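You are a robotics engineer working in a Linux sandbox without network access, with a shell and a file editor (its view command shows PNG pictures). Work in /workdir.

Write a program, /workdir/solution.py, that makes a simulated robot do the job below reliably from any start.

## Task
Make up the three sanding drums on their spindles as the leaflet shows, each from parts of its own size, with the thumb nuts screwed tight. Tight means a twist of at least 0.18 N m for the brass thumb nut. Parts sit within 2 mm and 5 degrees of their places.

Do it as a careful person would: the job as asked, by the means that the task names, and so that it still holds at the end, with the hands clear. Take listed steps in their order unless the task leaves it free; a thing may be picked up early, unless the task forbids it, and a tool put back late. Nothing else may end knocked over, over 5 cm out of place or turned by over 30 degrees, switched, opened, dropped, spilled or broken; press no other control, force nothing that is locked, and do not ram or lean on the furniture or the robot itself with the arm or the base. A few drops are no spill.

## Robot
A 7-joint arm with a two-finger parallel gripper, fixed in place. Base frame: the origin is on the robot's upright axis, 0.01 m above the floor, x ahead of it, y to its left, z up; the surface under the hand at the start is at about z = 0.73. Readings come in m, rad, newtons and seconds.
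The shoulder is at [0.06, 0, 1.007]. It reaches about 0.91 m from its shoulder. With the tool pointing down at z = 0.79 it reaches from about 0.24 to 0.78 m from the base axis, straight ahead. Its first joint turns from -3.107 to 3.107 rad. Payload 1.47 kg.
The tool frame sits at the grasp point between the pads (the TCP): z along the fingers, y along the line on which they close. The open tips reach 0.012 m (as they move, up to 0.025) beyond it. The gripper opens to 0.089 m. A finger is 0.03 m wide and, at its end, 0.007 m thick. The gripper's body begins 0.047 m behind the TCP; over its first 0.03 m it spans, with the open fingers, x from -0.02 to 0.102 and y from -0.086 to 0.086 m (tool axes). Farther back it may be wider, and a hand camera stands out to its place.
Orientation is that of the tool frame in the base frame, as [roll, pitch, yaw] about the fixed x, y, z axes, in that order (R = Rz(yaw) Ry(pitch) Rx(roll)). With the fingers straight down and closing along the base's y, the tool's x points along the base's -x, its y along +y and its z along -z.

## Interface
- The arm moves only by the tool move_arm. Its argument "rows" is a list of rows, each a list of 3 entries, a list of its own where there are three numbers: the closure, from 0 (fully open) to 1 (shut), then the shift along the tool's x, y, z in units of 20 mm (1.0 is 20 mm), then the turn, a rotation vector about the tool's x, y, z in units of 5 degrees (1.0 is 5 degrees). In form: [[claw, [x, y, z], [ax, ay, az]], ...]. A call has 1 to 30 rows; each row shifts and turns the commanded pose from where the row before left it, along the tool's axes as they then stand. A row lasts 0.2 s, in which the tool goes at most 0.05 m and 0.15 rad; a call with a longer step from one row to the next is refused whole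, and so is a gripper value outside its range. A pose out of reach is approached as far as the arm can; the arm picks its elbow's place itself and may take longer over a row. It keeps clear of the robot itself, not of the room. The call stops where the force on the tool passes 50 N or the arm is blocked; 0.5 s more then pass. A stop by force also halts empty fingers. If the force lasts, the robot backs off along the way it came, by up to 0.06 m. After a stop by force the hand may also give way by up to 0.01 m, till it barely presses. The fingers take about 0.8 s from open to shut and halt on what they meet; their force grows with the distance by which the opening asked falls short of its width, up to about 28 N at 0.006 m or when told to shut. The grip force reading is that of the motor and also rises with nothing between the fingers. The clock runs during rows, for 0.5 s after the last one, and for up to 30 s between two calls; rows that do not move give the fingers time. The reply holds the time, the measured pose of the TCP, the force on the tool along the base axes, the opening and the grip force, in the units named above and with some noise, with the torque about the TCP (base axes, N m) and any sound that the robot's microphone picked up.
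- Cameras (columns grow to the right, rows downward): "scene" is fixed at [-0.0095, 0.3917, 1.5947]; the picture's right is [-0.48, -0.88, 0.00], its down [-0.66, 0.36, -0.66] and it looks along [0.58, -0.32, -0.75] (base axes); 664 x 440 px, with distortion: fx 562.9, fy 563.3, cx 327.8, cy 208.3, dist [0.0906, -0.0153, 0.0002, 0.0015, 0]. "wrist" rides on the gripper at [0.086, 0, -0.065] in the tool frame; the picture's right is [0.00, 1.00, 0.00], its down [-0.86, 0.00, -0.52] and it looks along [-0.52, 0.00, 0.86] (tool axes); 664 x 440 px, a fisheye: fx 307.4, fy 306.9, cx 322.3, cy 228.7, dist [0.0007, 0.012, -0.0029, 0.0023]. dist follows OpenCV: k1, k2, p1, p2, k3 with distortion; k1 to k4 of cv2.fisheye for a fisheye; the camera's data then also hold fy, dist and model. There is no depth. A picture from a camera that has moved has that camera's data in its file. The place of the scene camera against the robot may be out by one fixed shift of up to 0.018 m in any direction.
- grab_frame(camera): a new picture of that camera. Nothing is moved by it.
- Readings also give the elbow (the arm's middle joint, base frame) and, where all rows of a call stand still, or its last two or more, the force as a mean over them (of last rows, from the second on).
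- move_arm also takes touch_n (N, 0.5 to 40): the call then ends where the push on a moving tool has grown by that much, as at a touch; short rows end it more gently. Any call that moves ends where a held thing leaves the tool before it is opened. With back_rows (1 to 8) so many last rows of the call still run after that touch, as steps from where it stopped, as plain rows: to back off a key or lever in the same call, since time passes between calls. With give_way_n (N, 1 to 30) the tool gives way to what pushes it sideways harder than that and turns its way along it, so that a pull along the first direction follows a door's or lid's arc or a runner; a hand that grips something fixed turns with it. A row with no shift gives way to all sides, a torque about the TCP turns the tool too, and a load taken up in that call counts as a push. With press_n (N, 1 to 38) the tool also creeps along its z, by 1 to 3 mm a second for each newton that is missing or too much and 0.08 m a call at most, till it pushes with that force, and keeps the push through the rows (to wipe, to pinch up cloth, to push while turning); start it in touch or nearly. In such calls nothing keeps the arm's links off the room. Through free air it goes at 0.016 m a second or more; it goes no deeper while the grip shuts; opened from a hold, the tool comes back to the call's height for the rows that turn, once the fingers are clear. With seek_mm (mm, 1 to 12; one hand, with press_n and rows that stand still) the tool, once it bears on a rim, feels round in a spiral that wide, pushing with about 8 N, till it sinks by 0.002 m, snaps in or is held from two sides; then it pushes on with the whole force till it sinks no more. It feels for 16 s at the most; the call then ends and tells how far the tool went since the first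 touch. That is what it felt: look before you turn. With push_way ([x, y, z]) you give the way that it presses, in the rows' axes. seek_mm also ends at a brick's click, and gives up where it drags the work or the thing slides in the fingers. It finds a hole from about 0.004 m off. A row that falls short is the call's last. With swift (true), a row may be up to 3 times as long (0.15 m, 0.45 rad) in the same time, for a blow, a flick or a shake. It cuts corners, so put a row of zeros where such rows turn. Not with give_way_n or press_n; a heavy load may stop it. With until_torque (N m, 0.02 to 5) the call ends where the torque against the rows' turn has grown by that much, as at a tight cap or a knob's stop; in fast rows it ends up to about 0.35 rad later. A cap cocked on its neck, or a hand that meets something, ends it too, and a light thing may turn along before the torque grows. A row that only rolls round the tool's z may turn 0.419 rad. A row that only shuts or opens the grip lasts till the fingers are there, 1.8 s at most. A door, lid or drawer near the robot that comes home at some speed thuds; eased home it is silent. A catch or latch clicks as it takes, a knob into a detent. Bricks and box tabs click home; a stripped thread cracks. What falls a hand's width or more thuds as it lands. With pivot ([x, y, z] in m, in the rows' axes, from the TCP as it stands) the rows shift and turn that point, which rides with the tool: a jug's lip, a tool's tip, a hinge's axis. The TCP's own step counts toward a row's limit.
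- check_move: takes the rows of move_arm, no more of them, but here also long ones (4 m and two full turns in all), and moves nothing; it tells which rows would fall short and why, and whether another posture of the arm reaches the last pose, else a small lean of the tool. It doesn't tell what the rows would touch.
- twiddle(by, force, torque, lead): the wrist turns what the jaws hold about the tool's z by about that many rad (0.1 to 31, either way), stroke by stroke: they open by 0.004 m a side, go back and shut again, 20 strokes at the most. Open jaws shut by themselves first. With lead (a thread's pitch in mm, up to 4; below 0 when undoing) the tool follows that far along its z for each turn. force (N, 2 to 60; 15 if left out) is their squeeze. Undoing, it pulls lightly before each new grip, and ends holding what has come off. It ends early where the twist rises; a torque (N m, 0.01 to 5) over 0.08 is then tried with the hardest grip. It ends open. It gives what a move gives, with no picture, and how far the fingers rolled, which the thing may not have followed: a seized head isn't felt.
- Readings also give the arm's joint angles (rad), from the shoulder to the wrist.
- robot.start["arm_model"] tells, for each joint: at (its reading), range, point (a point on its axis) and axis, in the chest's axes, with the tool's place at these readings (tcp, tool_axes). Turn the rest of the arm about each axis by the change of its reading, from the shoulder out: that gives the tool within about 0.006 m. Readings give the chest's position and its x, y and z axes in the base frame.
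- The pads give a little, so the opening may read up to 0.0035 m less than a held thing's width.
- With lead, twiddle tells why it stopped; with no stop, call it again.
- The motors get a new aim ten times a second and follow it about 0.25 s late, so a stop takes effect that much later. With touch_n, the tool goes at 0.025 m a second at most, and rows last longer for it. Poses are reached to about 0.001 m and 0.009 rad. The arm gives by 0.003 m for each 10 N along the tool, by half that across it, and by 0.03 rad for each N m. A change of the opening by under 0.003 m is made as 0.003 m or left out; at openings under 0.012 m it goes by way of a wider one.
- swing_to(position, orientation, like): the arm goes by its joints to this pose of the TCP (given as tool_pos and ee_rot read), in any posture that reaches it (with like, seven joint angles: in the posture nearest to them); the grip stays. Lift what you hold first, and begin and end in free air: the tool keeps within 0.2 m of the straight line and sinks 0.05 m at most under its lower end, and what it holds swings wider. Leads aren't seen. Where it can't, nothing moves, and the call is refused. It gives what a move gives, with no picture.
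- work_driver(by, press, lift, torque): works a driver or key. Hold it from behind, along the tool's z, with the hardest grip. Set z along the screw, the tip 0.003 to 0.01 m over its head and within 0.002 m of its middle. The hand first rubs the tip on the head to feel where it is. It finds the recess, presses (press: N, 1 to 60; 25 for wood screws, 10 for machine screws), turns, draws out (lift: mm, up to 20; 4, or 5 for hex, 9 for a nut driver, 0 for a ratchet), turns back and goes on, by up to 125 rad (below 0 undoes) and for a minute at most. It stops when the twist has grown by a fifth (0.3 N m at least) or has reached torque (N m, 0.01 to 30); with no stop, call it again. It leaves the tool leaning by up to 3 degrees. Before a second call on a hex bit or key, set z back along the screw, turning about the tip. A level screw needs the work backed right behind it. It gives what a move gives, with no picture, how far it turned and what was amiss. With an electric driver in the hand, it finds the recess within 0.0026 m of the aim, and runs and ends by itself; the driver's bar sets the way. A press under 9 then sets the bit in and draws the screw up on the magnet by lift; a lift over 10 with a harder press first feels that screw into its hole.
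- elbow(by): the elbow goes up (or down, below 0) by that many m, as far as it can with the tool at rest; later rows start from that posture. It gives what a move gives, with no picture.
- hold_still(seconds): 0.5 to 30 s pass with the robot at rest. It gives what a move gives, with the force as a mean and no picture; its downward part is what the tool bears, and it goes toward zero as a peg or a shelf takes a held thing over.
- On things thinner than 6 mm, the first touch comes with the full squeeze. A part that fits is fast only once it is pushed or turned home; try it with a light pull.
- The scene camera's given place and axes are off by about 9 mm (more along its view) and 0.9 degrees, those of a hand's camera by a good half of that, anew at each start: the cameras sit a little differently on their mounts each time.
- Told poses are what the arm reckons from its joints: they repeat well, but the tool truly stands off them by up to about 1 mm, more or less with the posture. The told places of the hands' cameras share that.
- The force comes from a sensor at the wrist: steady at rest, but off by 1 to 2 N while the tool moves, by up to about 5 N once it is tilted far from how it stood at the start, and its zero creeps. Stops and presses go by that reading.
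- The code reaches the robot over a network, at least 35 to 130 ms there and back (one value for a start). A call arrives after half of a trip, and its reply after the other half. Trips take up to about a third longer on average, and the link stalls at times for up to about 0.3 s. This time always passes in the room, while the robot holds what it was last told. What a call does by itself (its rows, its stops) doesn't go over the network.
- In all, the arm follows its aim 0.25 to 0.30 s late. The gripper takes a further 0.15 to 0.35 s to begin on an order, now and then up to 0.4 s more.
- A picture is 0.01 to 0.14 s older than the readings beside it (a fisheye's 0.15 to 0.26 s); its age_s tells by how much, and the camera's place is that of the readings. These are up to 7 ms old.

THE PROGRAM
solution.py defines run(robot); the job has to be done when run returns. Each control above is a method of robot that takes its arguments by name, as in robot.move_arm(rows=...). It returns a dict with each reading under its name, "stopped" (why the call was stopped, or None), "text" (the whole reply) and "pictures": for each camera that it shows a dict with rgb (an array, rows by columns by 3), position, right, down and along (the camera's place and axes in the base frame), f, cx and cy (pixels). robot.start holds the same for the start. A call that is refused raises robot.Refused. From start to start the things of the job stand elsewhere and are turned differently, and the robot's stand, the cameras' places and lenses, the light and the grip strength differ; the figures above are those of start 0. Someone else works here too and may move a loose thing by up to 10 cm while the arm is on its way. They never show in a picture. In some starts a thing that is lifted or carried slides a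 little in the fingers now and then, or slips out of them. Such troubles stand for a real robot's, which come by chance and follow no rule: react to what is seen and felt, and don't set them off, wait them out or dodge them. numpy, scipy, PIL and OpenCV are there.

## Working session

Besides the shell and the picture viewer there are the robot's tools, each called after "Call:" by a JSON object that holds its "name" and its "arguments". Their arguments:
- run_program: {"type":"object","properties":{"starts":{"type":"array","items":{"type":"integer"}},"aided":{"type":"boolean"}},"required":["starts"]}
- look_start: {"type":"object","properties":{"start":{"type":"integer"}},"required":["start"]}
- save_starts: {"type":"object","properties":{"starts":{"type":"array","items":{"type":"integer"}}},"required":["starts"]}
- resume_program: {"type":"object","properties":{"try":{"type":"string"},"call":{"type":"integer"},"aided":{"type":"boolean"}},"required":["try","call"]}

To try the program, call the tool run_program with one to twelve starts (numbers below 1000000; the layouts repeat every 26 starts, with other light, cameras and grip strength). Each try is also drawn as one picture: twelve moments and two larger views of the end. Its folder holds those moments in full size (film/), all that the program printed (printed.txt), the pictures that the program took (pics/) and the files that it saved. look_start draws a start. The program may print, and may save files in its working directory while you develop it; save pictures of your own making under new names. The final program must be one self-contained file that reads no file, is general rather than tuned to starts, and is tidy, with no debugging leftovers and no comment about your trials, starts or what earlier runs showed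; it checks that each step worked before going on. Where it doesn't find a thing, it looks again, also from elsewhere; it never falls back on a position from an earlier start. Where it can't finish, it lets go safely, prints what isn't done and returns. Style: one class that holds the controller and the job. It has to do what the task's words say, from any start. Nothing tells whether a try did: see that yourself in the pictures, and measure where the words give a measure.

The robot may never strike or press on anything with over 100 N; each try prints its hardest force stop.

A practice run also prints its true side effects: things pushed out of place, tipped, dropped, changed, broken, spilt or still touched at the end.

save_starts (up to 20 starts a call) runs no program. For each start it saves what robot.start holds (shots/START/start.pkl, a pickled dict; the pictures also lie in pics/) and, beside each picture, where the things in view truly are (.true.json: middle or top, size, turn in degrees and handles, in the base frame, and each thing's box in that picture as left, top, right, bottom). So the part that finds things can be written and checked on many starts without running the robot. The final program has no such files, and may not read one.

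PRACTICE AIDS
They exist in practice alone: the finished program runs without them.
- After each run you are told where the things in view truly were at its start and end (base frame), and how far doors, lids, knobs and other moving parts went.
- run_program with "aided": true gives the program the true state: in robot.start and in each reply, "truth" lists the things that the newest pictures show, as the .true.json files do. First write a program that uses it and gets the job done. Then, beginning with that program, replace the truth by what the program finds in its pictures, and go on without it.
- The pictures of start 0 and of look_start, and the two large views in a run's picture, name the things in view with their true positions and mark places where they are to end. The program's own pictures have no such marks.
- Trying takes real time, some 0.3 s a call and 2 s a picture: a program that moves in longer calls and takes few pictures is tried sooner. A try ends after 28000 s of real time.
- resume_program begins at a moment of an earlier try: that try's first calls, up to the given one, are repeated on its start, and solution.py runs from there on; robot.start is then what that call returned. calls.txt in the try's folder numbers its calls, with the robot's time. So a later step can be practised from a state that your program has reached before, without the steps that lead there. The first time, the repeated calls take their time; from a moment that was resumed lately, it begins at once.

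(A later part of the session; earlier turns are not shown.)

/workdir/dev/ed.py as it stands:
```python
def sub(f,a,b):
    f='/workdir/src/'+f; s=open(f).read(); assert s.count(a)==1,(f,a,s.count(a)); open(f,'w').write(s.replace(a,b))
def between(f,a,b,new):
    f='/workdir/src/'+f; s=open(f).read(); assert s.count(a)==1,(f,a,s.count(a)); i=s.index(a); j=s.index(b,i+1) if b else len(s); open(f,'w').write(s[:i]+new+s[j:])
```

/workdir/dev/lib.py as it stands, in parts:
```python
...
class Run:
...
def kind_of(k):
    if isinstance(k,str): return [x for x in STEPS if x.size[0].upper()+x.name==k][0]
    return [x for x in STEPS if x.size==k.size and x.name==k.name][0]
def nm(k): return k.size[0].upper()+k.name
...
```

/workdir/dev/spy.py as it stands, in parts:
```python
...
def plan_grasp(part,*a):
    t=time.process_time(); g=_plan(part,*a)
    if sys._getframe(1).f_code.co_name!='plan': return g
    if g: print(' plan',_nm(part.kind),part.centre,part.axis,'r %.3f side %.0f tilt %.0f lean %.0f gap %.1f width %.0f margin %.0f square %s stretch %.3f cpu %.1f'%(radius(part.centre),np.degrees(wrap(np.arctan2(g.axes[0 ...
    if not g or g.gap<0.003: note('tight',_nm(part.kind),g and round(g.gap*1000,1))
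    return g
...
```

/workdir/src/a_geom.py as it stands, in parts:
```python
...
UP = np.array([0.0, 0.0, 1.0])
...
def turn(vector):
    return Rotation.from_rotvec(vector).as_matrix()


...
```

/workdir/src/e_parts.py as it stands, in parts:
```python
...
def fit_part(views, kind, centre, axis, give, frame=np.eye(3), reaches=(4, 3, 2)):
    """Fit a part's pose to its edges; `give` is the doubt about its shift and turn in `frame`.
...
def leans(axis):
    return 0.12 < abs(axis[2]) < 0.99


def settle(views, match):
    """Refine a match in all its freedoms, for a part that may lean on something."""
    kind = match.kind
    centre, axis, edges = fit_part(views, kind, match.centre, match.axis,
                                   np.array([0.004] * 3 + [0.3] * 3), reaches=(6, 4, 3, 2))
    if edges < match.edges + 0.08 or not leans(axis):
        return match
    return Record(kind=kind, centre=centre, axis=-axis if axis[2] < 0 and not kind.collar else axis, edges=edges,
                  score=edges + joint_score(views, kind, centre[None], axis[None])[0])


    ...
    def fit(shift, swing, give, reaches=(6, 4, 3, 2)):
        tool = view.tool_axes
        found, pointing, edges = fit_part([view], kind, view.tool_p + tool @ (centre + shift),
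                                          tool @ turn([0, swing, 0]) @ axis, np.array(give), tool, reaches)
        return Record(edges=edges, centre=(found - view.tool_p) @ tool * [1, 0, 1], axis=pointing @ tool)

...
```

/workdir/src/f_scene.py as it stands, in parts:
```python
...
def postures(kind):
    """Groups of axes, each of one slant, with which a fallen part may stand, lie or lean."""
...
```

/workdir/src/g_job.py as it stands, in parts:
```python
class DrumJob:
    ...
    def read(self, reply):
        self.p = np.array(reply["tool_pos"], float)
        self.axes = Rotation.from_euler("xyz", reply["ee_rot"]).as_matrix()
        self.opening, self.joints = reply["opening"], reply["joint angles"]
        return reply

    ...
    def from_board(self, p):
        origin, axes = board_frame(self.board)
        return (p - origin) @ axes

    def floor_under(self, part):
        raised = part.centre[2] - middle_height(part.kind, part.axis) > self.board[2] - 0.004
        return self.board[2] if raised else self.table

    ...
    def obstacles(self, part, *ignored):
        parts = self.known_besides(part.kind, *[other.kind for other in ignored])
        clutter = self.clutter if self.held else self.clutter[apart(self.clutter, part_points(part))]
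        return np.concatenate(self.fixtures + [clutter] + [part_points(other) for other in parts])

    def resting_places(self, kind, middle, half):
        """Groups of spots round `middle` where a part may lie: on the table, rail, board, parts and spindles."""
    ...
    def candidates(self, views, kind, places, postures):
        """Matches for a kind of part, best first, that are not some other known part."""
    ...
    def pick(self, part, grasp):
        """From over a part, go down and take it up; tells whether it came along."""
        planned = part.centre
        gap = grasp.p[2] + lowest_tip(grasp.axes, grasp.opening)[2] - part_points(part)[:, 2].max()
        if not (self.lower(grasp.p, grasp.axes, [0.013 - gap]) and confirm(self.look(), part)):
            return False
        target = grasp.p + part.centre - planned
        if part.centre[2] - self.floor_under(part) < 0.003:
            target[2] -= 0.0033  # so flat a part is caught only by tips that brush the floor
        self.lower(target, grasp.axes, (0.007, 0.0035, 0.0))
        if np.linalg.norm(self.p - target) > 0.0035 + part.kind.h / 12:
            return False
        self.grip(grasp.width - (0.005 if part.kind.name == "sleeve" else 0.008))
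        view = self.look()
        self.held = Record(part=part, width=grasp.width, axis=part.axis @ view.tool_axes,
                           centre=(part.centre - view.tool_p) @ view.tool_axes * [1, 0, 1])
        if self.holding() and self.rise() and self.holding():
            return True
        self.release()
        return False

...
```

```bash
cd /workdir && grep -B5 -A3 "stop 1096" runs/026*/printed.txt | cut -c1-260; sed -n 1092,1099p runs/026*/calls.txt; grep -B3 -A1 "pick Swasher False call 1162\|pick Swasher False call 1222" runs/026*/printed.txt | cut -c1-200;  cat > /tmp/e.py <<'E'
exec(open('dev/ed.py').read())
sub('e_parts.py','''    kind = match.kind
    centre, axis, edges = fit_part(views, kind, match.centre, match.axis,
                                   np.array([0.004] * 3 + [0.3] * 3), reaches=(6, 4, 3, 2))
''','''    kind, give = match.kind, np.array([0.004] * 3 + [0.3] * 3)
    centre, axis, edges = max((fit_part(views, kind, match.centre, match.axis, give, reaches=reaches)
                               for reaches in ((3, 3, 2, 2, 2), (6, 4, 3, 2))), key=lambda fit: fit[2])
''')
E
python3 /tmp/e.py; python3 dev/t_search.py '026*' | cut -c1-150; ONLY=washer python3 dev/t_search.py '022_start39';  ONLY=Ldrum python3 dev/t_search.py '024_start45'
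```

```text
!! tight Swasher -1.6
 plan Swasher [0.7629 0.0732 0.7445] [ 0.4107 -0.0999  0.9063] r 0.707 side -20 tilt 15 lean 25 gap -1.6 width 21 margin 8 square False stretch 0.574 cpu 0.2
!! tight Swasher -1.6
  confirm fetch Swasher view 13 call 1089 True edges 1.00 colour 0.92 shift [ 0.7 -0.5] err [ 0.5 -0.2  1.5]
  confirm pick Swasher view 14 call 1092 True edges 0.71 colour 0.35 shift [-0.3 -0.3] err [ 0.3 -0.5  1.5]
   stop 1096 move_arm stopped in row 2: the force on the tool passed its limit at 50 N (the readings are from after the stop); the commanded pose is now the measured one [0.7634, 0.0713, 0.7711] [1.2, -0.2, 1.0] 0.0132
  pick Swasher False call 1099 [0.229, 0.901, -0.145, 1.367, 0.007, 0.641, 0.387] 0.0324
!! pick failed Swasher 1099
!! search Swasher True call 1099 v 16 + 4 moved 4 at [ 20. 128. -20.] tilt 0 score 1.96 err None cpu 1
1092 1776.8 s grab_frame
1093 1778.5 s move_arm
1094 1779.7 s move_arm
1095 1781.0 s move_arm
1096 1783.8 s move_arm
1097 1784.9 s hold_still
1098 1784.9 s grab_frame
1099 1786.6 s move_arm
  confirm fetch Swasher view 27 call 1152 True edges 1.00 colour 0.99 shift [-0.1 -0.2] err [-0.1 -0.3 -0.7]
  confirm pick Swasher view 28 call 1155 True edges 1.00 colour 0.91 shift [-0.3  0.2] err [-0.4 -0.1 -0.7]
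   stop 1158 move_arm touch [0.784, 0.0709, 0.767] [0.3, -0.5, 1.1] 0.0288
  pick Swasher False call 1162 [0.262, 1.049, -0.192, 1.082, -0.061, 0.859, 0.951] 0.0328
!! pick failed Swasher 1162
--
  confirm fetch Swasher view 41 call 1217 True edges 1.00 colour 1.00 shift [-0.3 -0.3] err [ 0.1 -0.1 -0.7]
  confirm pick Swasher view 42 call 1220 True edges 1.00 colour 0.95 shift [-0.1  0.2] err [ 0.   0.  -0.7]
   stop 1222 move_arm touch [0.7865, 0.0836, 0.7713] [0.6, -0.2, 0.2] 0.0284
  pick Swasher False call 1222 [-0.321, 0.965, 0.532, 1.562, 0.585, 0.134, -1.349] 0.0284
!! pick failed Swasher 1222
026_start49 Swasher 3 true tilt 166 | 1.50 t11 e0.3; 1.50 t11 e0.3; | next 0.58 t27 e197.9 n 25 cpu 22
026_start49 Swasher 9 true tilt 166 | 1.63 t11 e0.2; 1.61 t11 e0.2; | next 0.61 t26 e197.8 n 32 cpu 21
026_start49 Swasher 16 true tilt None | 1.96 t0 eNone; 0.66 t0 eNone; | next 0.44 t0 eNone n 3 cpu 1
026_start49 Swasher 23 true tilt 0 | 1.96 t0 e0.7; | next [] n 1 cpu 0
026_start49 Swasher 30 true tilt 0 | 1.97 t0 e1.0; 0.43 t0 e68.0; | next 0.43 t0 e68.0 n 2 cpu 1
026_start49 Swasher 37 true tilt 0 | 1.96 t0 e0.8; | next [] n 1 cpu 0
026_start49 Swasher 43 true tilt 0 | 1.96 t0 e0.7; | next [] n 1 cpu 0
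026_start49 Mwasher 58 true tilt 9 | 1.51 t0 e2.7; 0.84 t0 e11.4; | next 0.83 t0 e244.6 n 5 cpu 1
026_start49 Mwasher 64 true tilt 9 | 1.49 t0 e2.7; 0.98 t25 e4.3; | next 0.80 t0 e245.1 n 35 cpu 20
026_start49 Mwasher 70 true tilt 9 | 1.45 t0 e2.7; 1.03 t25 e4.2; | next 0.70 t0 e247.2 n 34 cpu 20
026_start49 Mwasher 76 true tilt 9 | 1.49 t0 e2.7; 1.04 t25 e4.2; | next 0.72 t0 e247.1 n 34 cpu 19
026_start49 Mwasher 82 true tilt 9 | 1.74 t9 e0.6; 1.74 t9 e0.6; | next 0.75 t65 e239.9 n 33 cpu 19
026_start49 Mwasher 89 true tilt 9 | 1.54 t0 e2.7; 0.78 t0 e11.4; | next 0.79 t0 e242.8 n 4 cpu 1
026_start49 Mwasher 95 true tilt 9 | 1.40 t0 e2.7; 0.98 t25 e4.3; | next 0.81 t0 e243.1 n 34 cpu 19
026_start49 Mwasher 101 true tilt 9 | 1.75 t9 e0.6; 1.74 t9 e0.6; | next 0.75 t0 e242.7 n 35 cpu 21
026_start49 Mwasher 108 true tilt 11 | 1.71 t9 e0.9; 1.71 t9 e0.9; | next 0.79 t0 e242.4 n 35 cpu 21
026_start49 Mwasher 115 true tilt None | 1.97 t0 eNone; 0.75 t0 eNone; | next 0.75 t0 eNone n 3 cpu 0
026_start49 Lwasher 130 true tilt 22 | 1.64 t22 e0.8; 1.64 t22 e0.8; | next 0.64 t0 e140.9 n 17 cpu 7
026_start49 Lwasher 140 true tilt 0 | 1.98 t0 e0.7; | next [] n 1 cpu 0
026_start49 Lwasher 147 true tilt 0 | 1.98 t0 e0.9; | next [] n 1 cpu 0
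026_start49 Lwasher 154 true tilt 0 | 1.98 t0 e0.8; 0.40 t0 e167.6; | next 0.40 t0 e167.6 n 2 cpu 0
022_start39 Mwasher 159 true tilt 136 | 1.24 t41 e1.9; 1.22 t41 e1.9; | next 0.51 t31 e116.4 n 6 cpu 20
022_start39 Mwasher 227 true tilt 136 | 0.54 t46 e188.0; 0.41 t65 e185.8; | next [] n 3 cpu 2
024_start45 Ldrum 60 true tilt 51 | 1.54 t51 e0.8; 1.53 t51 e0.8; | next 0.56 t90 e161.3 n 28 cpu 3
024_start45 Ldrum 128 true tilt 51 | 1.60 t51 e0.7; 1.60 t51 e0.7; | next 0.71 t90 e162.7 n 30 cpu 5
024_start45 Ldrum 188 true tilt 51 | 1.62 t51 e0.6; 1.61 t51 e0.6; | next 0.67 t25 e166.7 n 30 cpu 5
```

```bash
cd /workdir && cat > /tmp/e.py <<'E'
exec(open('dev/ed.py').read())
sub('e_parts.py','0.12 < abs(axis[2]) < 0.99','0.12 < abs(axis[2]) < 0.996')
sub('g_job.py','''        target = grasp.p + part.centre - planned
        if part.centre[2] - self.floor_under(part) < 0.003:
            target[2] -= 0.0033  # so flat a part is caught only by tips that brush the floor
''','''        flat = part.centre[2] - self.floor_under(part) < 0.003  # the tips must brush the floor to catch it
        target = grasp.p + part.centre - planned - 0.0033 * flat * UP
''')
sub('g_job.py','> 0.0035 + part.kind.h / 12:','> 0.0035 + part.kind.h / 12 + 0.0012 * flat:')
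E
python3 /tmp/e.py; ONLY=Mwasher python3 dev/t_search.py '026*' | cut -c1-100; cat > /tmp/t.py <<'E'
exec(open('dev/lib.py').read())
R=Run('024_start45'); j=R.job; V=R[60:64]
j.loose,j.fitted=pickle.loads(V[0].state)
for p in j.loose+j.fitted: p.kind=kind_of(p.kind)
k=kind_of('Ldrum'); part=[p for p in j.loose if p.kind is k][0]
M=j.candidates(V,k,j.resting_places(k,part.centre,0.2),postures(k)); m=max([settle(V,m) for m in M[:6]],key=j.trust)
print(j.from_board(m.centre),m.axis@turn([0,0,j.board[3]]),j.from_board(j.fixtures[2][[0,35]]))
print(plan_grasp(m,j.obstacles(m),j.table,j.cruise,j.board[3]))
w=[p for p in j.loose if nm(p.kind)=='Lwasher'][0]
print(plan_grasp(m,j.obstacles(m,w),j.table,j.cruise,j.board[3]))
E
python3 /tmp/t.py
```

```text
026_start49 Mwasher 58 true tilt 9 | 1.76 t8 e0.4; 1.76 t8 e0.5; | next 0.83 t0 e244.6 n 5 cpu 1
026_start49 Mwasher 64 true tilt 9 | 1.75 t8 e0.5; 1.74 t8 e0.5; | next 0.80 t0 e245.1 n 35 cpu 20
026_start49 Mwasher 70 true tilt 9 | 1.74 t7 e0.5; 1.74 t7 e0.5; | next 0.70 t0 e247.2 n 34 cpu 20
026_start49 Mwasher 76 true tilt 9 | 1.72 t8 e0.5; 1.72 t8 e0.5; | next 0.72 t0 e247.1 n 34 cpu 20
026_start49 Mwasher 82 true tilt 9 | 1.74 t9 e0.6; 1.74 t9 e0.6; | next 0.75 t65 e239.9 n 33 cpu 20
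026_start49 Mwasher 89 true tilt 9 | 1.77 t6 e0.6; 1.77 t6 e0.6; | next 0.79 t0 e242.8 n 4 cpu 1
026_start49 Mwasher 95 true tilt 9 | 1.69 t6 e0.6; 1.68 t6 e0.6; | next 0.81 t0 e243.1 n 34 cpu 19
026_start49 Mwasher 101 true tilt 9 | 1.75 t9 e0.6; 1.74 t9 e0.6; | next 0.75 t0 e242.7 n 35 cpu 18
026_start49 Mwasher 108 true tilt 11 | 1.71 t9 e0.9; 1.71 t9 e0.9; | next 0.79 t0 e242.4 n 35 cpu 19
026_start49 Mwasher 115 true tilt None | 1.97 t0 eNone; 0.75 t0 eNone; | next 0.75 t0 eNone n 3 cpu 
[-0.0833  0.138   0.0104] [ 0.1273 -0.7625  0.6344] [[-0.2554  0.1468 -0.022 ]
 [ 0.1643  0.1619 -0.022 ]]
namespace(p=array([0.7376, 0.2674, 0.7886]), axes=array([[ 0.8713,  0.2752,  0.4063],
       [ 0.2494, -0.9614,  0.1163],
       [ 0.4226,  0.    , -0.9063]]), width=0.0508, opening=0.0668, tilt=np.float64(0.4363323129985824), lean=np.float64(-0.8835948560388023), gap=np.float64(0.012523840067912455), merit=np.float64(0.012427831510267032), square=False)
namespace(p=array([0.7376, 0.2674, 0.7886]), axes=array([[ 0.8713,  0.2752,  0.4063],
       [ 0.2494, -0.9614,  0.1163],
       [ 0.4226,  0.    , -0.9063]]), width=0.0508, opening=0.0668, tilt=np.float64(0.4363323129985824), lean=np.float64(-0.8835948560388023), gap=np.float64(0.01448709554975149), merit=np.float64(0.014391086992106067), square=False)
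```

```bash
cd /workdir && cat src/*.py dev/spy.py dev/drops.py > solution.py; python3 -c "import solution"
```

```text
(no output)
```

Call:
{"name": "run_program", "arguments": {"starts": [45,47,54,56,58,60], "aided": true}}

```text
start 45: the program ran to its end; ended at 2639 s after 1331 calls; force stops 0; side effects: none; picture: runs/027_start45/film.png
truly, at the start (base frame, m): small flange middle [0.497, 0.386, 0.743], turned 23.0 degrees; small rubber drum middle [0.488, 0.259, 0.762], turned -62.0 degrees; small sanding sleeve middle [0.629, -0.143, 0.761], turned -62.0 degrees; small washer middle [0.718, 0.177, 0.754], turned -84.0 degrees; medium flange middle [0.521, 0.147, 0.743], turned -180.0 degrees; medium rubber drum middle [0.651, 0.369, 0.762], turned 97.0 degrees; medium sanding sleeve middle [0.715, -0.018, 0.761], turned -3.0 degrees; medium washer middle [0.723, 0.126, 0.754], turned -89.0 degrees; large flange middle [0.345, 0.345, 0.743], turned 125.0 degrees; large rubber drum middle [0.651, 0.436, 0.762], turned -2.0 degrees; large sanding sleeve middle [0.574, -0.079, 0.761], turned -73.0 degrees; large washer middle [0.71, 0.247, 0.754], turned -84.0 degrees; brass thumb nut middle [0.53, 0.029, 0.746], turned -61.0 degrees; brass thumb nut middle [0.781, -0.142, 0.746], turned 109.0 degrees; brass thumb nut middle [0.497, 0.089, 0.746], turned 81.0 degrees
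truly, at the end (base frame, m): small flange middle [0.608, 0.266, 0.765], turned 40.0 degrees; small rubber drum middle [0.608, 0.265, 0.793], turned -50.0 degrees; small sanding sleeve middle [0.608, 0.266, 0.792], turned 173.0 degrees; small washer middle [0.607, 0.265, 0.817], turned -132.0 degrees; medium flange middle [0.617, 0.176, 0.765], turned -116.0 degrees; medium rubber drum middle [0.617, 0.176, 0.793], turned 12.0 degrees; medium sanding sleeve middle [0.617, 0.176, 0.792], turned 52.0 degrees; medium washer middle [0.618, 0.176, 0.817], turned -46.0 degrees; large flange middle [0.628, 0.082, 0.765], turned 123.0 degrees; large rubber drum middle [0.628, 0.082, 0.793], turned -44.0 degrees; large sanding sleeve middle [0.629, 0.082, 0.792], turned 66.0 degrees; large washer middle [0.628, 0.081, 0.817], turned -130.0 degrees; brass thumb nut middle [0.617, 0.176, 0.826], turned -10.0 degrees; brass thumb nut middle [0.628, 0.082, 0.826], turned 7.0 degrees; brass thumb nut middle [0.607, 0.265, 0.826], turned 62.0 degrees
ne [0.517, 0.515, -0.436, 1.751, 0.26, 0.937, 2.032]
   twiddle 1290 0.26 13.352 8 None [0.374, 0.487, -0.269, 1.752, 0.164, 0.927, 1.646]
  twist 0.22 call 1325
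  confirm check_place Lnut view 213 call 1330 True edges 0.72 colour 0.92 shift [ 0.3 -0. ] err [ 0.2 -0.2 -0.1]
................................................................................................................................................................................................................................................................................................................................................................................................................................................................................................................................................................................................................................................................................................................................................................................................................................................................................................................................................................................................................................................................................................................................................................................................................................................................................................................................................................................................................................................................................................................................................................................................................................................................................................................................................................................................................................................................................................................................................................................................................................................................................
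187 10: it sank and bears again, or is 
tight Mdrum -1.2
tight Mwasher 0.8
unconfirmed fetch Lnut v 195 e 0.02 c 0.00 None
unconfirmed fetch Lnut v 203 e 0.23 c 0.19 18
fitted 15 twists dz -0.8 0.24/28 0.26/7 0.22/28 cpu 61

start 47: the program ran to its end; ended at 2620 s after 1389 calls; force stops 0; side effects: none; picture: runs/027_start47/film.png
truly, at the start (base frame, m): small flange middle [0.515, 0.053, 0.741], turned -54.0 degrees; small rubber drum middle [0.843, 0.146, 0.76], turned 53.0 degrees; small sanding sleeve middle [0.697, -0.359, 0.759], turned 9.0 degrees; small washer middle [0.725, -0.069, 0.752], turned -103.0 degrees; medium flange middle [0.765, 0.189, 0.741], turned -134.0 degrees; medium rubber drum middle [0.509, 0.21, 0.76], turned -133.0 degrees; medium sanding sleeve middle [0.619, -0.351, 0.759], turned 21.0 degrees; medium washer middle [0.715, -0.115, 0.752], turned -104.0 degrees; large flange middle [0.6, 0.178, 0.741], turned 176.0 degrees; large rubber drum middle [0.682, 0.256, 0.76], turned 152.0 degrees; large sanding sleeve middle [0.48, -0.045, 0.759], turned -138.0 degrees; large washer middle [0.741, -0.001, 0.752], turned -103.0 degrees; brass thumb nut middle [0.664, -0.276, 0.744], turned 24.0 degrees; brass thumb nut middle [0.57, -0.241, 0.744], turned 0.0 degrees; brass thumb nut middle [0.804, -0.017, 0.744], turned -78.0 degrees
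truly, at the end (base frame, m): small flange middle [0.651, 0.051, 0.763], turned -40.0 degrees; small rubber drum middle [0.651, 0.051, 0.791], turned 144.0 degrees; small sanding sleeve middle [0.651, 0.051, 0.79], turned 68.0 degrees; small washer middle [0.651, 0.051, 0.815], turned -149.0 degrees; medium flange middle [0.63, -0.036, 0.763], turned -99.0 degrees; medium rubber drum middle [0.63, -0.036, 0.791], turned -131.0 degrees; medium sanding sleeve middle [0.63, -0.036, 0.79], turned 87.0 degrees; medium washer middle [0.63, -0.036, 0.815], turned -113.0 degrees; large flange middle [0.608, -0.129, 0.763], turned 137.0 degrees; large rubber drum middle [0.608, -0.129, 0.791], turned 14.0 degrees; large sanding sleeve middle [0.608, -0.129, 0.79], turned -102.0 degrees; large washer middle [0.608, -0.128, 0.815], turned -149.0 degrees; brass thumb nut middle [0.608, -0.129, 0.824], turned -36.0 degrees; brass thumb nut middle [0.651, 0.051, 0.824], turned -84.0 degrees; brass thumb nut middle [0.63, -0.037, 0.824], turned 79.0 degrees
0.496, 0.621, -0.867, 1.784, 0.569, 1.0, 2.398]
  twist 0.26 call 1383
  confirm check_place Lnut view 235 call 1388 True edges 0.71 colour 0.91 shift [-0.1 -0.1] err [ 0.1  0.9 -0.2]
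................................................................................................................................................................................................................................................................................................................................................................................................................................................................................................................................................................................................................................................................................................................................................................................................................................................................................................................................................................................................................................................................................................................................................................................................................................................................................................................................................................................................................................................................................................................................................................................................................................................................................................................................................................................................................................................................................................................................................................................................................................................................................
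125 10: it sank and bears again, or is 
415 10: it sank and bears again, or is 
453 10: it sank and bears again, or is 
unconfirmed fetch Lsleeve v 120 e 0.16 c 0.33 None
unconfirmed fetch Snut v 165 e 0.33 c 0.03 21
unconfirmed fetch Mnut v 189 e 0.22 c 0.23 9
fitted 15 twists dz -0.2 0.26/3 0.27/5 0.26/7 cpu 54

start 54: the program ran to its end; ended at 1741 s after 1237 calls; force stops 0; side effects: none; picture: runs/027_start54/film.png
truly, at the start (base frame, m): small flange middle [0.662, 0.079, 0.739], turned -74.0 degrees; small rubber drum middle [0.664, -0.04, 0.758], turned 110.0 degrees; small sanding sleeve middle [0.504, -0.388, 0.757], turned 135.0 degrees; small washer middle [0.668, -0.209, 0.75], turned -92.0 degrees; medium flange middle [0.374, -0.05, 0.739], turned 72.0 degrees; medium rubber drum middle [0.56, 0.183, 0.758], turned 10.0 degrees; medium sanding sleeve middle [0.403, -0.338, 0.757], turned 110.0 degrees; medium washer middle [0.661, -0.278, 0.75], turned -95.0 degrees; large flange middle [0.444, -0.188, 0.739], turned 92.0 degrees; large rubber drum middle [0.55, 0.018, 0.758], turned -4.0 degrees; large sanding sleeve middle [0.544, -0.482, 0.757], turned -150.0 degrees; large washer middle [0.674, -0.144, 0.75], turned -95.0 degrees; brass thumb nut middle [0.714, -0.289, 0.742], turned -30.0 degrees; brass thumb nut middle [0.646, -0.396, 0.742], turned -45.0 degrees; brass thumb nut middle [0.736, -0.093, 0.742], turned -168.0 degrees; steel spacer middle [0.535, 0.251, 0.742], turned -95.0 degrees
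truly, at the end (base frame, m): small flange middle [0.578, -0.105, 0.761], turned -37.0 degrees; small rubber drum middle [0.578, -0.104, 0.789], turned 155.0 degrees; small sanding sleeve middle [0.578, -0.104, 0.788], turned -8.0 degrees; small washer middle [0.577, -0.104, 0.813], turned 78.0 degrees; medium flange middle [0.569, -0.194, 0.761], turned 114.0 degrees; medium rubber drum middle [0.569, -0.194, 0.789], turned 52.0 degrees; medium sanding sleeve middle [0.569, -0.193, 0.788], turned -173.0 degrees; medium washer middle [0.685, -0.295, 0.739], turned -74.0 degrees; large flange middle [0.56, -0.289, 0.761], turned -66.0 degrees; large rubber drum middle [0.561, -0.289, 0.789], turned 31.0 degrees; large sanding sleeve middle [0.561, -0.289, 0.788], turned -126.0 degrees; large washer middle [0.674, -0.144, 0.75], turned -95.0 degrees; brass thumb nut middle [0.714, -0.289, 0.742], turned -30.0 degrees; brass thumb nut middle [0.646, -0.396, 0.742], turned -45.0 degrees; brass thumb nut middle [0.736, -0.093, 0.742], turned -168.0 degrees; sanding drum leaflet middle [0.857, -0.229, 0.867], turned -96.0 degrees
sher [ 0.6848 -0.2947  0.7359] [0. 0. 1.] r 0.691 side -0 tilt 15 lean 0 gap 3.7 width 33 margin 8 square False stretch 0.561 cpu 1.2
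Stopped: the medium washer could not be fitted. Not done: medium washer, large washer, small nut, medium nut, large nut.
................................................................................................................................................................................................................................................................................................................................................................................................................................................................................................................................................................................................................................................................................................................................................................................................................................................................................................................................................................................................................................................................................................................................................................................................................................................................................................................................................................................................................................................................................................................................................................................................................................................................................................................................................................................................................................................................................................................................................................................................................................................................................
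unconfirmed pick Lflange v 36 e 0.02 c 0.00 83
tight Mwasher 0.0
tight Mwasher -0.3
tight Mwasher -0.1
tight Mwasher 0.5
tight Snut 1.3
tight Snut 2.4
tight Snut 0.6
tight Snut 1.9
tight Snut 2.1
tight Snut 0.5
fitted 10 twists dz -1.1 cpu 113

start 56: the program ran to its end; ended at 2171 s after 1169 calls; force stops 0; side effects: none; picture: runs/027_start56/film.png
truly, at the start (base frame, m): small flange middle [0.496, 0.066, 0.748], turned 10.0 degrees; small rubber drum middle [0.588, 0.413, 0.767], turned 71.0 degrees; small sanding sleeve middle [0.366, -0.043, 0.766], turned 74.0 degrees; small washer middle [0.713, 0.05, 0.759], turned -89.0 degrees; medium flange middle [0.675, 0.278, 0.748], turned -54.0 degrees; medium rubber drum middle [0.799, 0.401, 0.767], turned 58.0 degrees; medium sanding sleeve middle [0.487, -0.24, 0.766], turned 20.0 degrees; medium washer middle [0.716, -0.012, 0.759], turned -86.0 degrees; large flange middle [0.5, -0.011, 0.748], turned 119.0 degrees; large rubber drum middle [0.448, 0.134, 0.767], turned -36.0 degrees; large sanding sleeve middle [0.609, -0.31, 0.766], turned 66.0 degrees; large washer middle [0.709, 0.131, 0.759], turned -86.0 degrees; brass thumb nut middle [0.652, -0.183, 0.751], turned -143.0 degrees; brass thumb nut middle [0.817, -0.192, 0.751], turned 60.0 degrees; brass thumb nut middle [0.681, -0.082, 0.751], turned 97.0 degrees
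truly, at the end (base frame, m): small flange middle [0.61, 0.148, 0.77], turned 97.0 degrees; small rubber drum middle [0.611, 0.148, 0.798], turned 110.0 degrees; small sanding sleeve middle [0.611, 0.148, 0.797], turned 128.0 degrees; small washer middle [0.61, 0.148, 0.822], turned -134.0 degrees; medium flange middle [0.612, 0.058, 0.77], turned -51.0 degrees; medium rubber drum middle [0.612, 0.058, 0.798], turned -110.0 degrees; medium sanding sleeve middle [0.612, 0.059, 0.797], turned 94.0 degrees; medium washer middle [0.613, 0.058, 0.822], turned 46.0 degrees; large flange middle [0.615, -0.037, 0.77], turned 155.0 degrees; large rubber drum middle [0.615, -0.037, 0.798], turned -12.0 degrees; large sanding sleeve middle [0.616, -0.036, 0.797], turned 141.0 degrees; large washer middle [0.615, -0.037, 0.822], turned -122.0 degrees; brass thumb nut middle [0.612, 0.058, 0.831], turned 22.0 degrees; brass thumb nut middle [0.61, 0.148, 0.831], turned 139.0 degrees; steel spacer middle [0.534, 0.515, 0.751], turned -109.0 degrees; steel spacer middle [0.526, 0.551, 0.751], turned -89.0 degrees
rr [-0.4  0.   0.7]
  pick Lnut True call 958 [-0.091, 0.867, -0.248, 1.122, 0.209, 0.738, -0.014] 0.0248
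!! DROP Lnut 961 [234. 143. 137.]
  set down Lnut call 962 25.0 [ 0.2356  0.149  -0.0121] [0. 0. 1.] [-0.038, 0.663, -0.26, 1.473, 0.201, 0.593, -0.03] cpu 0.1
!! search Lnut False call 962 v 157 + 67 moved 0 at [236. 149. -12.] tilt 0 score 0.00 err (182.2, 0) cpu 126
Stopped: the large nut was not found. Not done: large nut.
................................................................................................................................................................................................................................................................................................................................................................................................................................................................................................................................................................................................................................................................................................................................................................................................................................................................................................................................................................................................................................................................................................................................................................................................................................................................................................................................................................................................................................................................................................................................................................................................................................................................................................................................................................................................................................................................................................................................................................................................................................................................................
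tight Mwasher 2.2
fitted 14 twists dz 0.3 0.32/2 0.30/8 cpu 165

start 58: the program ran to its end; ended at 3049 s after 1574 calls; force stops 0; side effects: none; picture: runs/027_start58/film.png
truly, at the start (base frame, m): small flange middle [0.525, 0.228, 0.735], turned -156.0 degrees; small rubber drum middle [0.727, 0.178, 0.754], turned 30.0 degrees; small sanding sleeve middle [0.717, -0.305, 0.753], turned -85.0 degrees; small washer middle [0.681, -0.02, 0.746], turned -90.0 degrees; medium flange middle [0.454, 0.164, 0.735], turned 170.0 degrees; medium rubber drum middle [0.466, 0.097, 0.754], turned -150.0 degrees; medium sanding sleeve middle [0.651, -0.305, 0.753], turned 91.0 degrees; medium washer middle [0.681, -0.085, 0.746], turned -90.0 degrees; large flange middle [0.76, 0.389, 0.735], turned 94.0 degrees; large rubber drum middle [0.65, 0.268, 0.754], turned 102.0 degrees; large sanding sleeve middle [0.407, -0.183, 0.753], turned 14.0 degrees; large washer middle [0.681, 0.05, 0.746], turned -90.0 degrees; brass thumb nut middle [0.424, -0.011, 0.738], turned 162.0 degrees; brass thumb nut middle [0.733, 0.123, 0.738], turned 103.0 degrees; brass thumb nut middle [0.639, -0.231, 0.738], turned -89.0 degrees; steel spacer middle [0.505, 0.43, 0.738], turned -90.0 degrees
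truly, at the end (base frame, m): small flange middle [0.581, 0.08, 0.757], turned -138.0 degrees; small rubber drum middle [0.581, 0.08, 0.785], turned -12.0 degrees; small sanding sleeve middle [0.581, 0.079, 0.784], turned 36.0 degrees; small washer middle [0.58, 0.079, 0.809], turned -65.0 degrees; medium flange middle [0.581, -0.01, 0.757], turned 160.0 degrees; medium rubber drum middle [0.581, -0.01, 0.785], turned -126.0 degrees; medium sanding sleeve middle [0.581, -0.011, 0.784], turned 167.0 degrees; medium washer middle [0.581, -0.01, 0.809], turned -116.0 degrees; large flange middle [0.58, -0.105, 0.757], turned 146.0 degrees; large rubber drum middle [0.58, -0.105, 0.785], turned 127.0 degrees; large sanding sleeve middle [0.58, -0.105, 0.784], turned -179.0 degrees; large washer middle [0.581, -0.105, 0.809], turned -134.0 degrees; brass thumb nut middle [0.581, 0.08, 0.818], turned -168.0 degrees; brass thumb nut middle [0.581, -0.01, 0.818], turned -75.0 degrees; brass thumb nut middle [0.581, -0.105, 0.818], turned -73.0 degrees
000000000004 call 1567
  confirm check_place Lnut view 265 call 1572 True edges 0.74 colour 0.90 shift [-0.1 -0. ] err [ 0.5 -0.1  0.5]
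................................................................................................................................................................................................................................................................................................................................................................................................................................................................................................................................................................................................................................................................................................................................................................................................................................................................................................................................................................................................................................................................................................................................................................................................................................................................................................................................................................................................................................................................................................................................................................................................................................................................................................................................................................................................................................................................................................................................................................................................................................................................................
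tight Swasher 2.9
796 10: it sank and bears again, or is 
tight Lwasher 2.5
unconfirmed fetch Lwasher v 154 e 0.02 c 0.00 102
unconfirmed fetch Lnut v 223 e 0.08 c -0.12 25
unconfirmed fetch Lnut v 231 e 0.23 c 0.18 10
slide seen Lnut [-0.1  0.   1.5] 0 deg v 242
unconfirmed fetch Lnut v 255 e 0.24 c 0.26 17
fitted 15 twists dz -0.8 0.30/6 0.32/8 0.30/2 cpu 84

start 60: the program ran to its end; ended at 3106 s after 1606 calls; force stops 0; side effects: none; picture: runs/027_start60/film.png
truly, at the start (base frame, m): small flange middle [0.754, 0.279, 0.748], turned 173.0 degrees; small rubber drum middle [0.732, 0.179, 0.766], turned -50.0 degrees; small sanding sleeve middle [0.537, 0.02, 0.766], turned -78.0 degrees; small washer middle [0.745, 0.031, 0.759], turned -88.0 degrees; medium flange middle [0.513, 0.161, 0.748], turned -139.0 degrees; medium rubber drum middle [0.441, 0.105, 0.766], turned -143.0 degrees; medium sanding sleeve middle [0.577, -0.304, 0.766], turned 31.0 degrees; medium washer middle [0.747, -0.034, 0.759], turned -88.0 degrees; large flange middle [0.68, 0.378, 0.748], turned 15.0 degrees; large rubber drum middle [0.664, 0.276, 0.766], turned -18.0 degrees; large sanding sleeve middle [0.88, -0.263, 0.766], turned 65.0 degrees; large washer middle [0.743, 0.101, 0.759], turned -88.0 degrees; brass thumb nut middle [0.557, -0.076, 0.751], turned -49.0 degrees; brass thumb nut middle [0.758, -0.096, 0.751], turned 161.0 degrees; brass thumb nut middle [0.804, -0.008, 0.751], turned -161.0 degrees; steel spacer middle [0.557, 0.476, 0.75], turned -88.0 degrees
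truly, at the end (base frame, m): small flange middle [0.642, 0.127, 0.77], turned -141.0 degrees; small rubber drum middle [0.643, 0.128, 0.797], turned -99.0 degrees; small sanding sleeve middle [0.643, 0.128, 0.797], turned 169.0 degrees; small washer middle [0.642, 0.127, 0.821], turned 26.0 degrees; medium flange middle [0.645, 0.038, 0.77], turned -98.0 degrees; medium rubber drum middle [0.645, 0.038, 0.797], turned -61.0 degrees; medium sanding sleeve middle [0.645, 0.038, 0.797], turned 154.0 degrees; medium washer middle [0.645, 0.038, 0.821], turned -114.0 degrees; large flange middle [0.647, -0.057, 0.77], turned -8.0 degrees; large rubber drum middle [0.647, -0.057, 0.797], turned 9.0 degrees; large sanding sleeve middle [0.648, -0.057, 0.797], turned 123.0 degrees; large washer middle [0.647, -0.057, 0.822], turned -133.0 degrees; brass thumb nut middle [0.645, 0.038, 0.83], turned -14.0 degrees; brass thumb nut middle [0.647, -0.057, 0.831], turned -115.0 degrees; brass thumb nut middle [0.642, 0.128, 0.83], turned 169.0 degrees
asked for [0.251, 0.555, -0.419, 1.663, 0.257, 0.983, 2.005]
  twist 0.26 call 1599
  confirm check_place Lnut view 291 call 1604 True edges 0.73 colour 0.91 shift [0.2 0.2] err [ 0.1  0.8 -0.8]
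................................................................................................................................................................................................................................................................................................................................................................................................................................................................................................................................................................................................................................................................................................................................................................................................................................................................................................................................................................................................................................................................................................................................................................................................................................................................................................................................................................................................................................................................................................................................................................................................................................................................................................................................................................................................................................................................................................................................................................................................................................................................................
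tight Swasher -2.7
unconfirmed fetch Snut v 211 e 0.18 c 0.12 None
unconfirmed fetch Snut v 219 e 0.22 c 0.27 8
slide seen Snut [0.  0.  2.4] -0 deg v 230
unconfirmed fetch Lnut v 266 e 0.01 c -0.03 27
unconfirmed fetch Lnut v 281 e 0.17 c 0.03 23
fitted 15 twists dz -0.4 0.31/1 0.32/11 0.26/10 cpu 132
```

```bash
cd /workdir && ls src dev runs | head -150 && wc src/*.py
```

```text
dev:
base.py
brief.sh
collect.py
drops.py
ed.py
exp1.py
exp2.py
exp3.py
exp4.py
exp5.py
lib.py
m0.npy
m10.npy
m12.npy
m24.npy
mkresume.py
mont.py
spy.py
t_cal.py
t_conf.py
t_dims.py
t_dims2.py
t_gap.py
t_hand.py
t_nut.py
t_nut2.py
t_parts.py
t_search.py
t_slip.py
vis0.py

runs:
003_start1
004_start0
005_start0
006_start10
006_start12
006_start24
007_start11
008_start11
009_start11
010_start11
011_start10
011_start12
012_start10
012_start12
012_start24
012_start8
013_start10
013_start15
013_start2
013_start20
013_start8
014_start10
015_start10
016_start12
016_start20
016_start24
016_start4
017_start20
018_start20
019_start4
020_start15
020_start17
020_start20
020_start21
020_start22
021_start27
021_start29
021_start31
021_start32
022_start33
022_start35
022_start39
022_start40
023_start33
023_start35
023_start39
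023_start41
023_start42
023_start44
024_start39
024_start45
024_start47
024_start49
024_start51
024_start53
025_start49
026_start49
027_start45
027_start47
027_start54
027_start56
027_start58
027_start60

src:
a_geom.py
a_geom2.py
b_vision.py
c_board.py
d_like.py
e_parts.py
f_scene.py
g_job.py
   73   348  2447 src/a_geom.py
   26   192  1558 src/a_geom2.py
  119   803  5822 src/b_vision.py
  104   728  5063 src/c_board.py
   33   247  1997 src/d_like.py
  200  1526 10751 src/e_parts.py
  263  1763 12519 src/f_scene.py
  483  2666 24844 src/g_job.py
 1301  8273 65001 total
```

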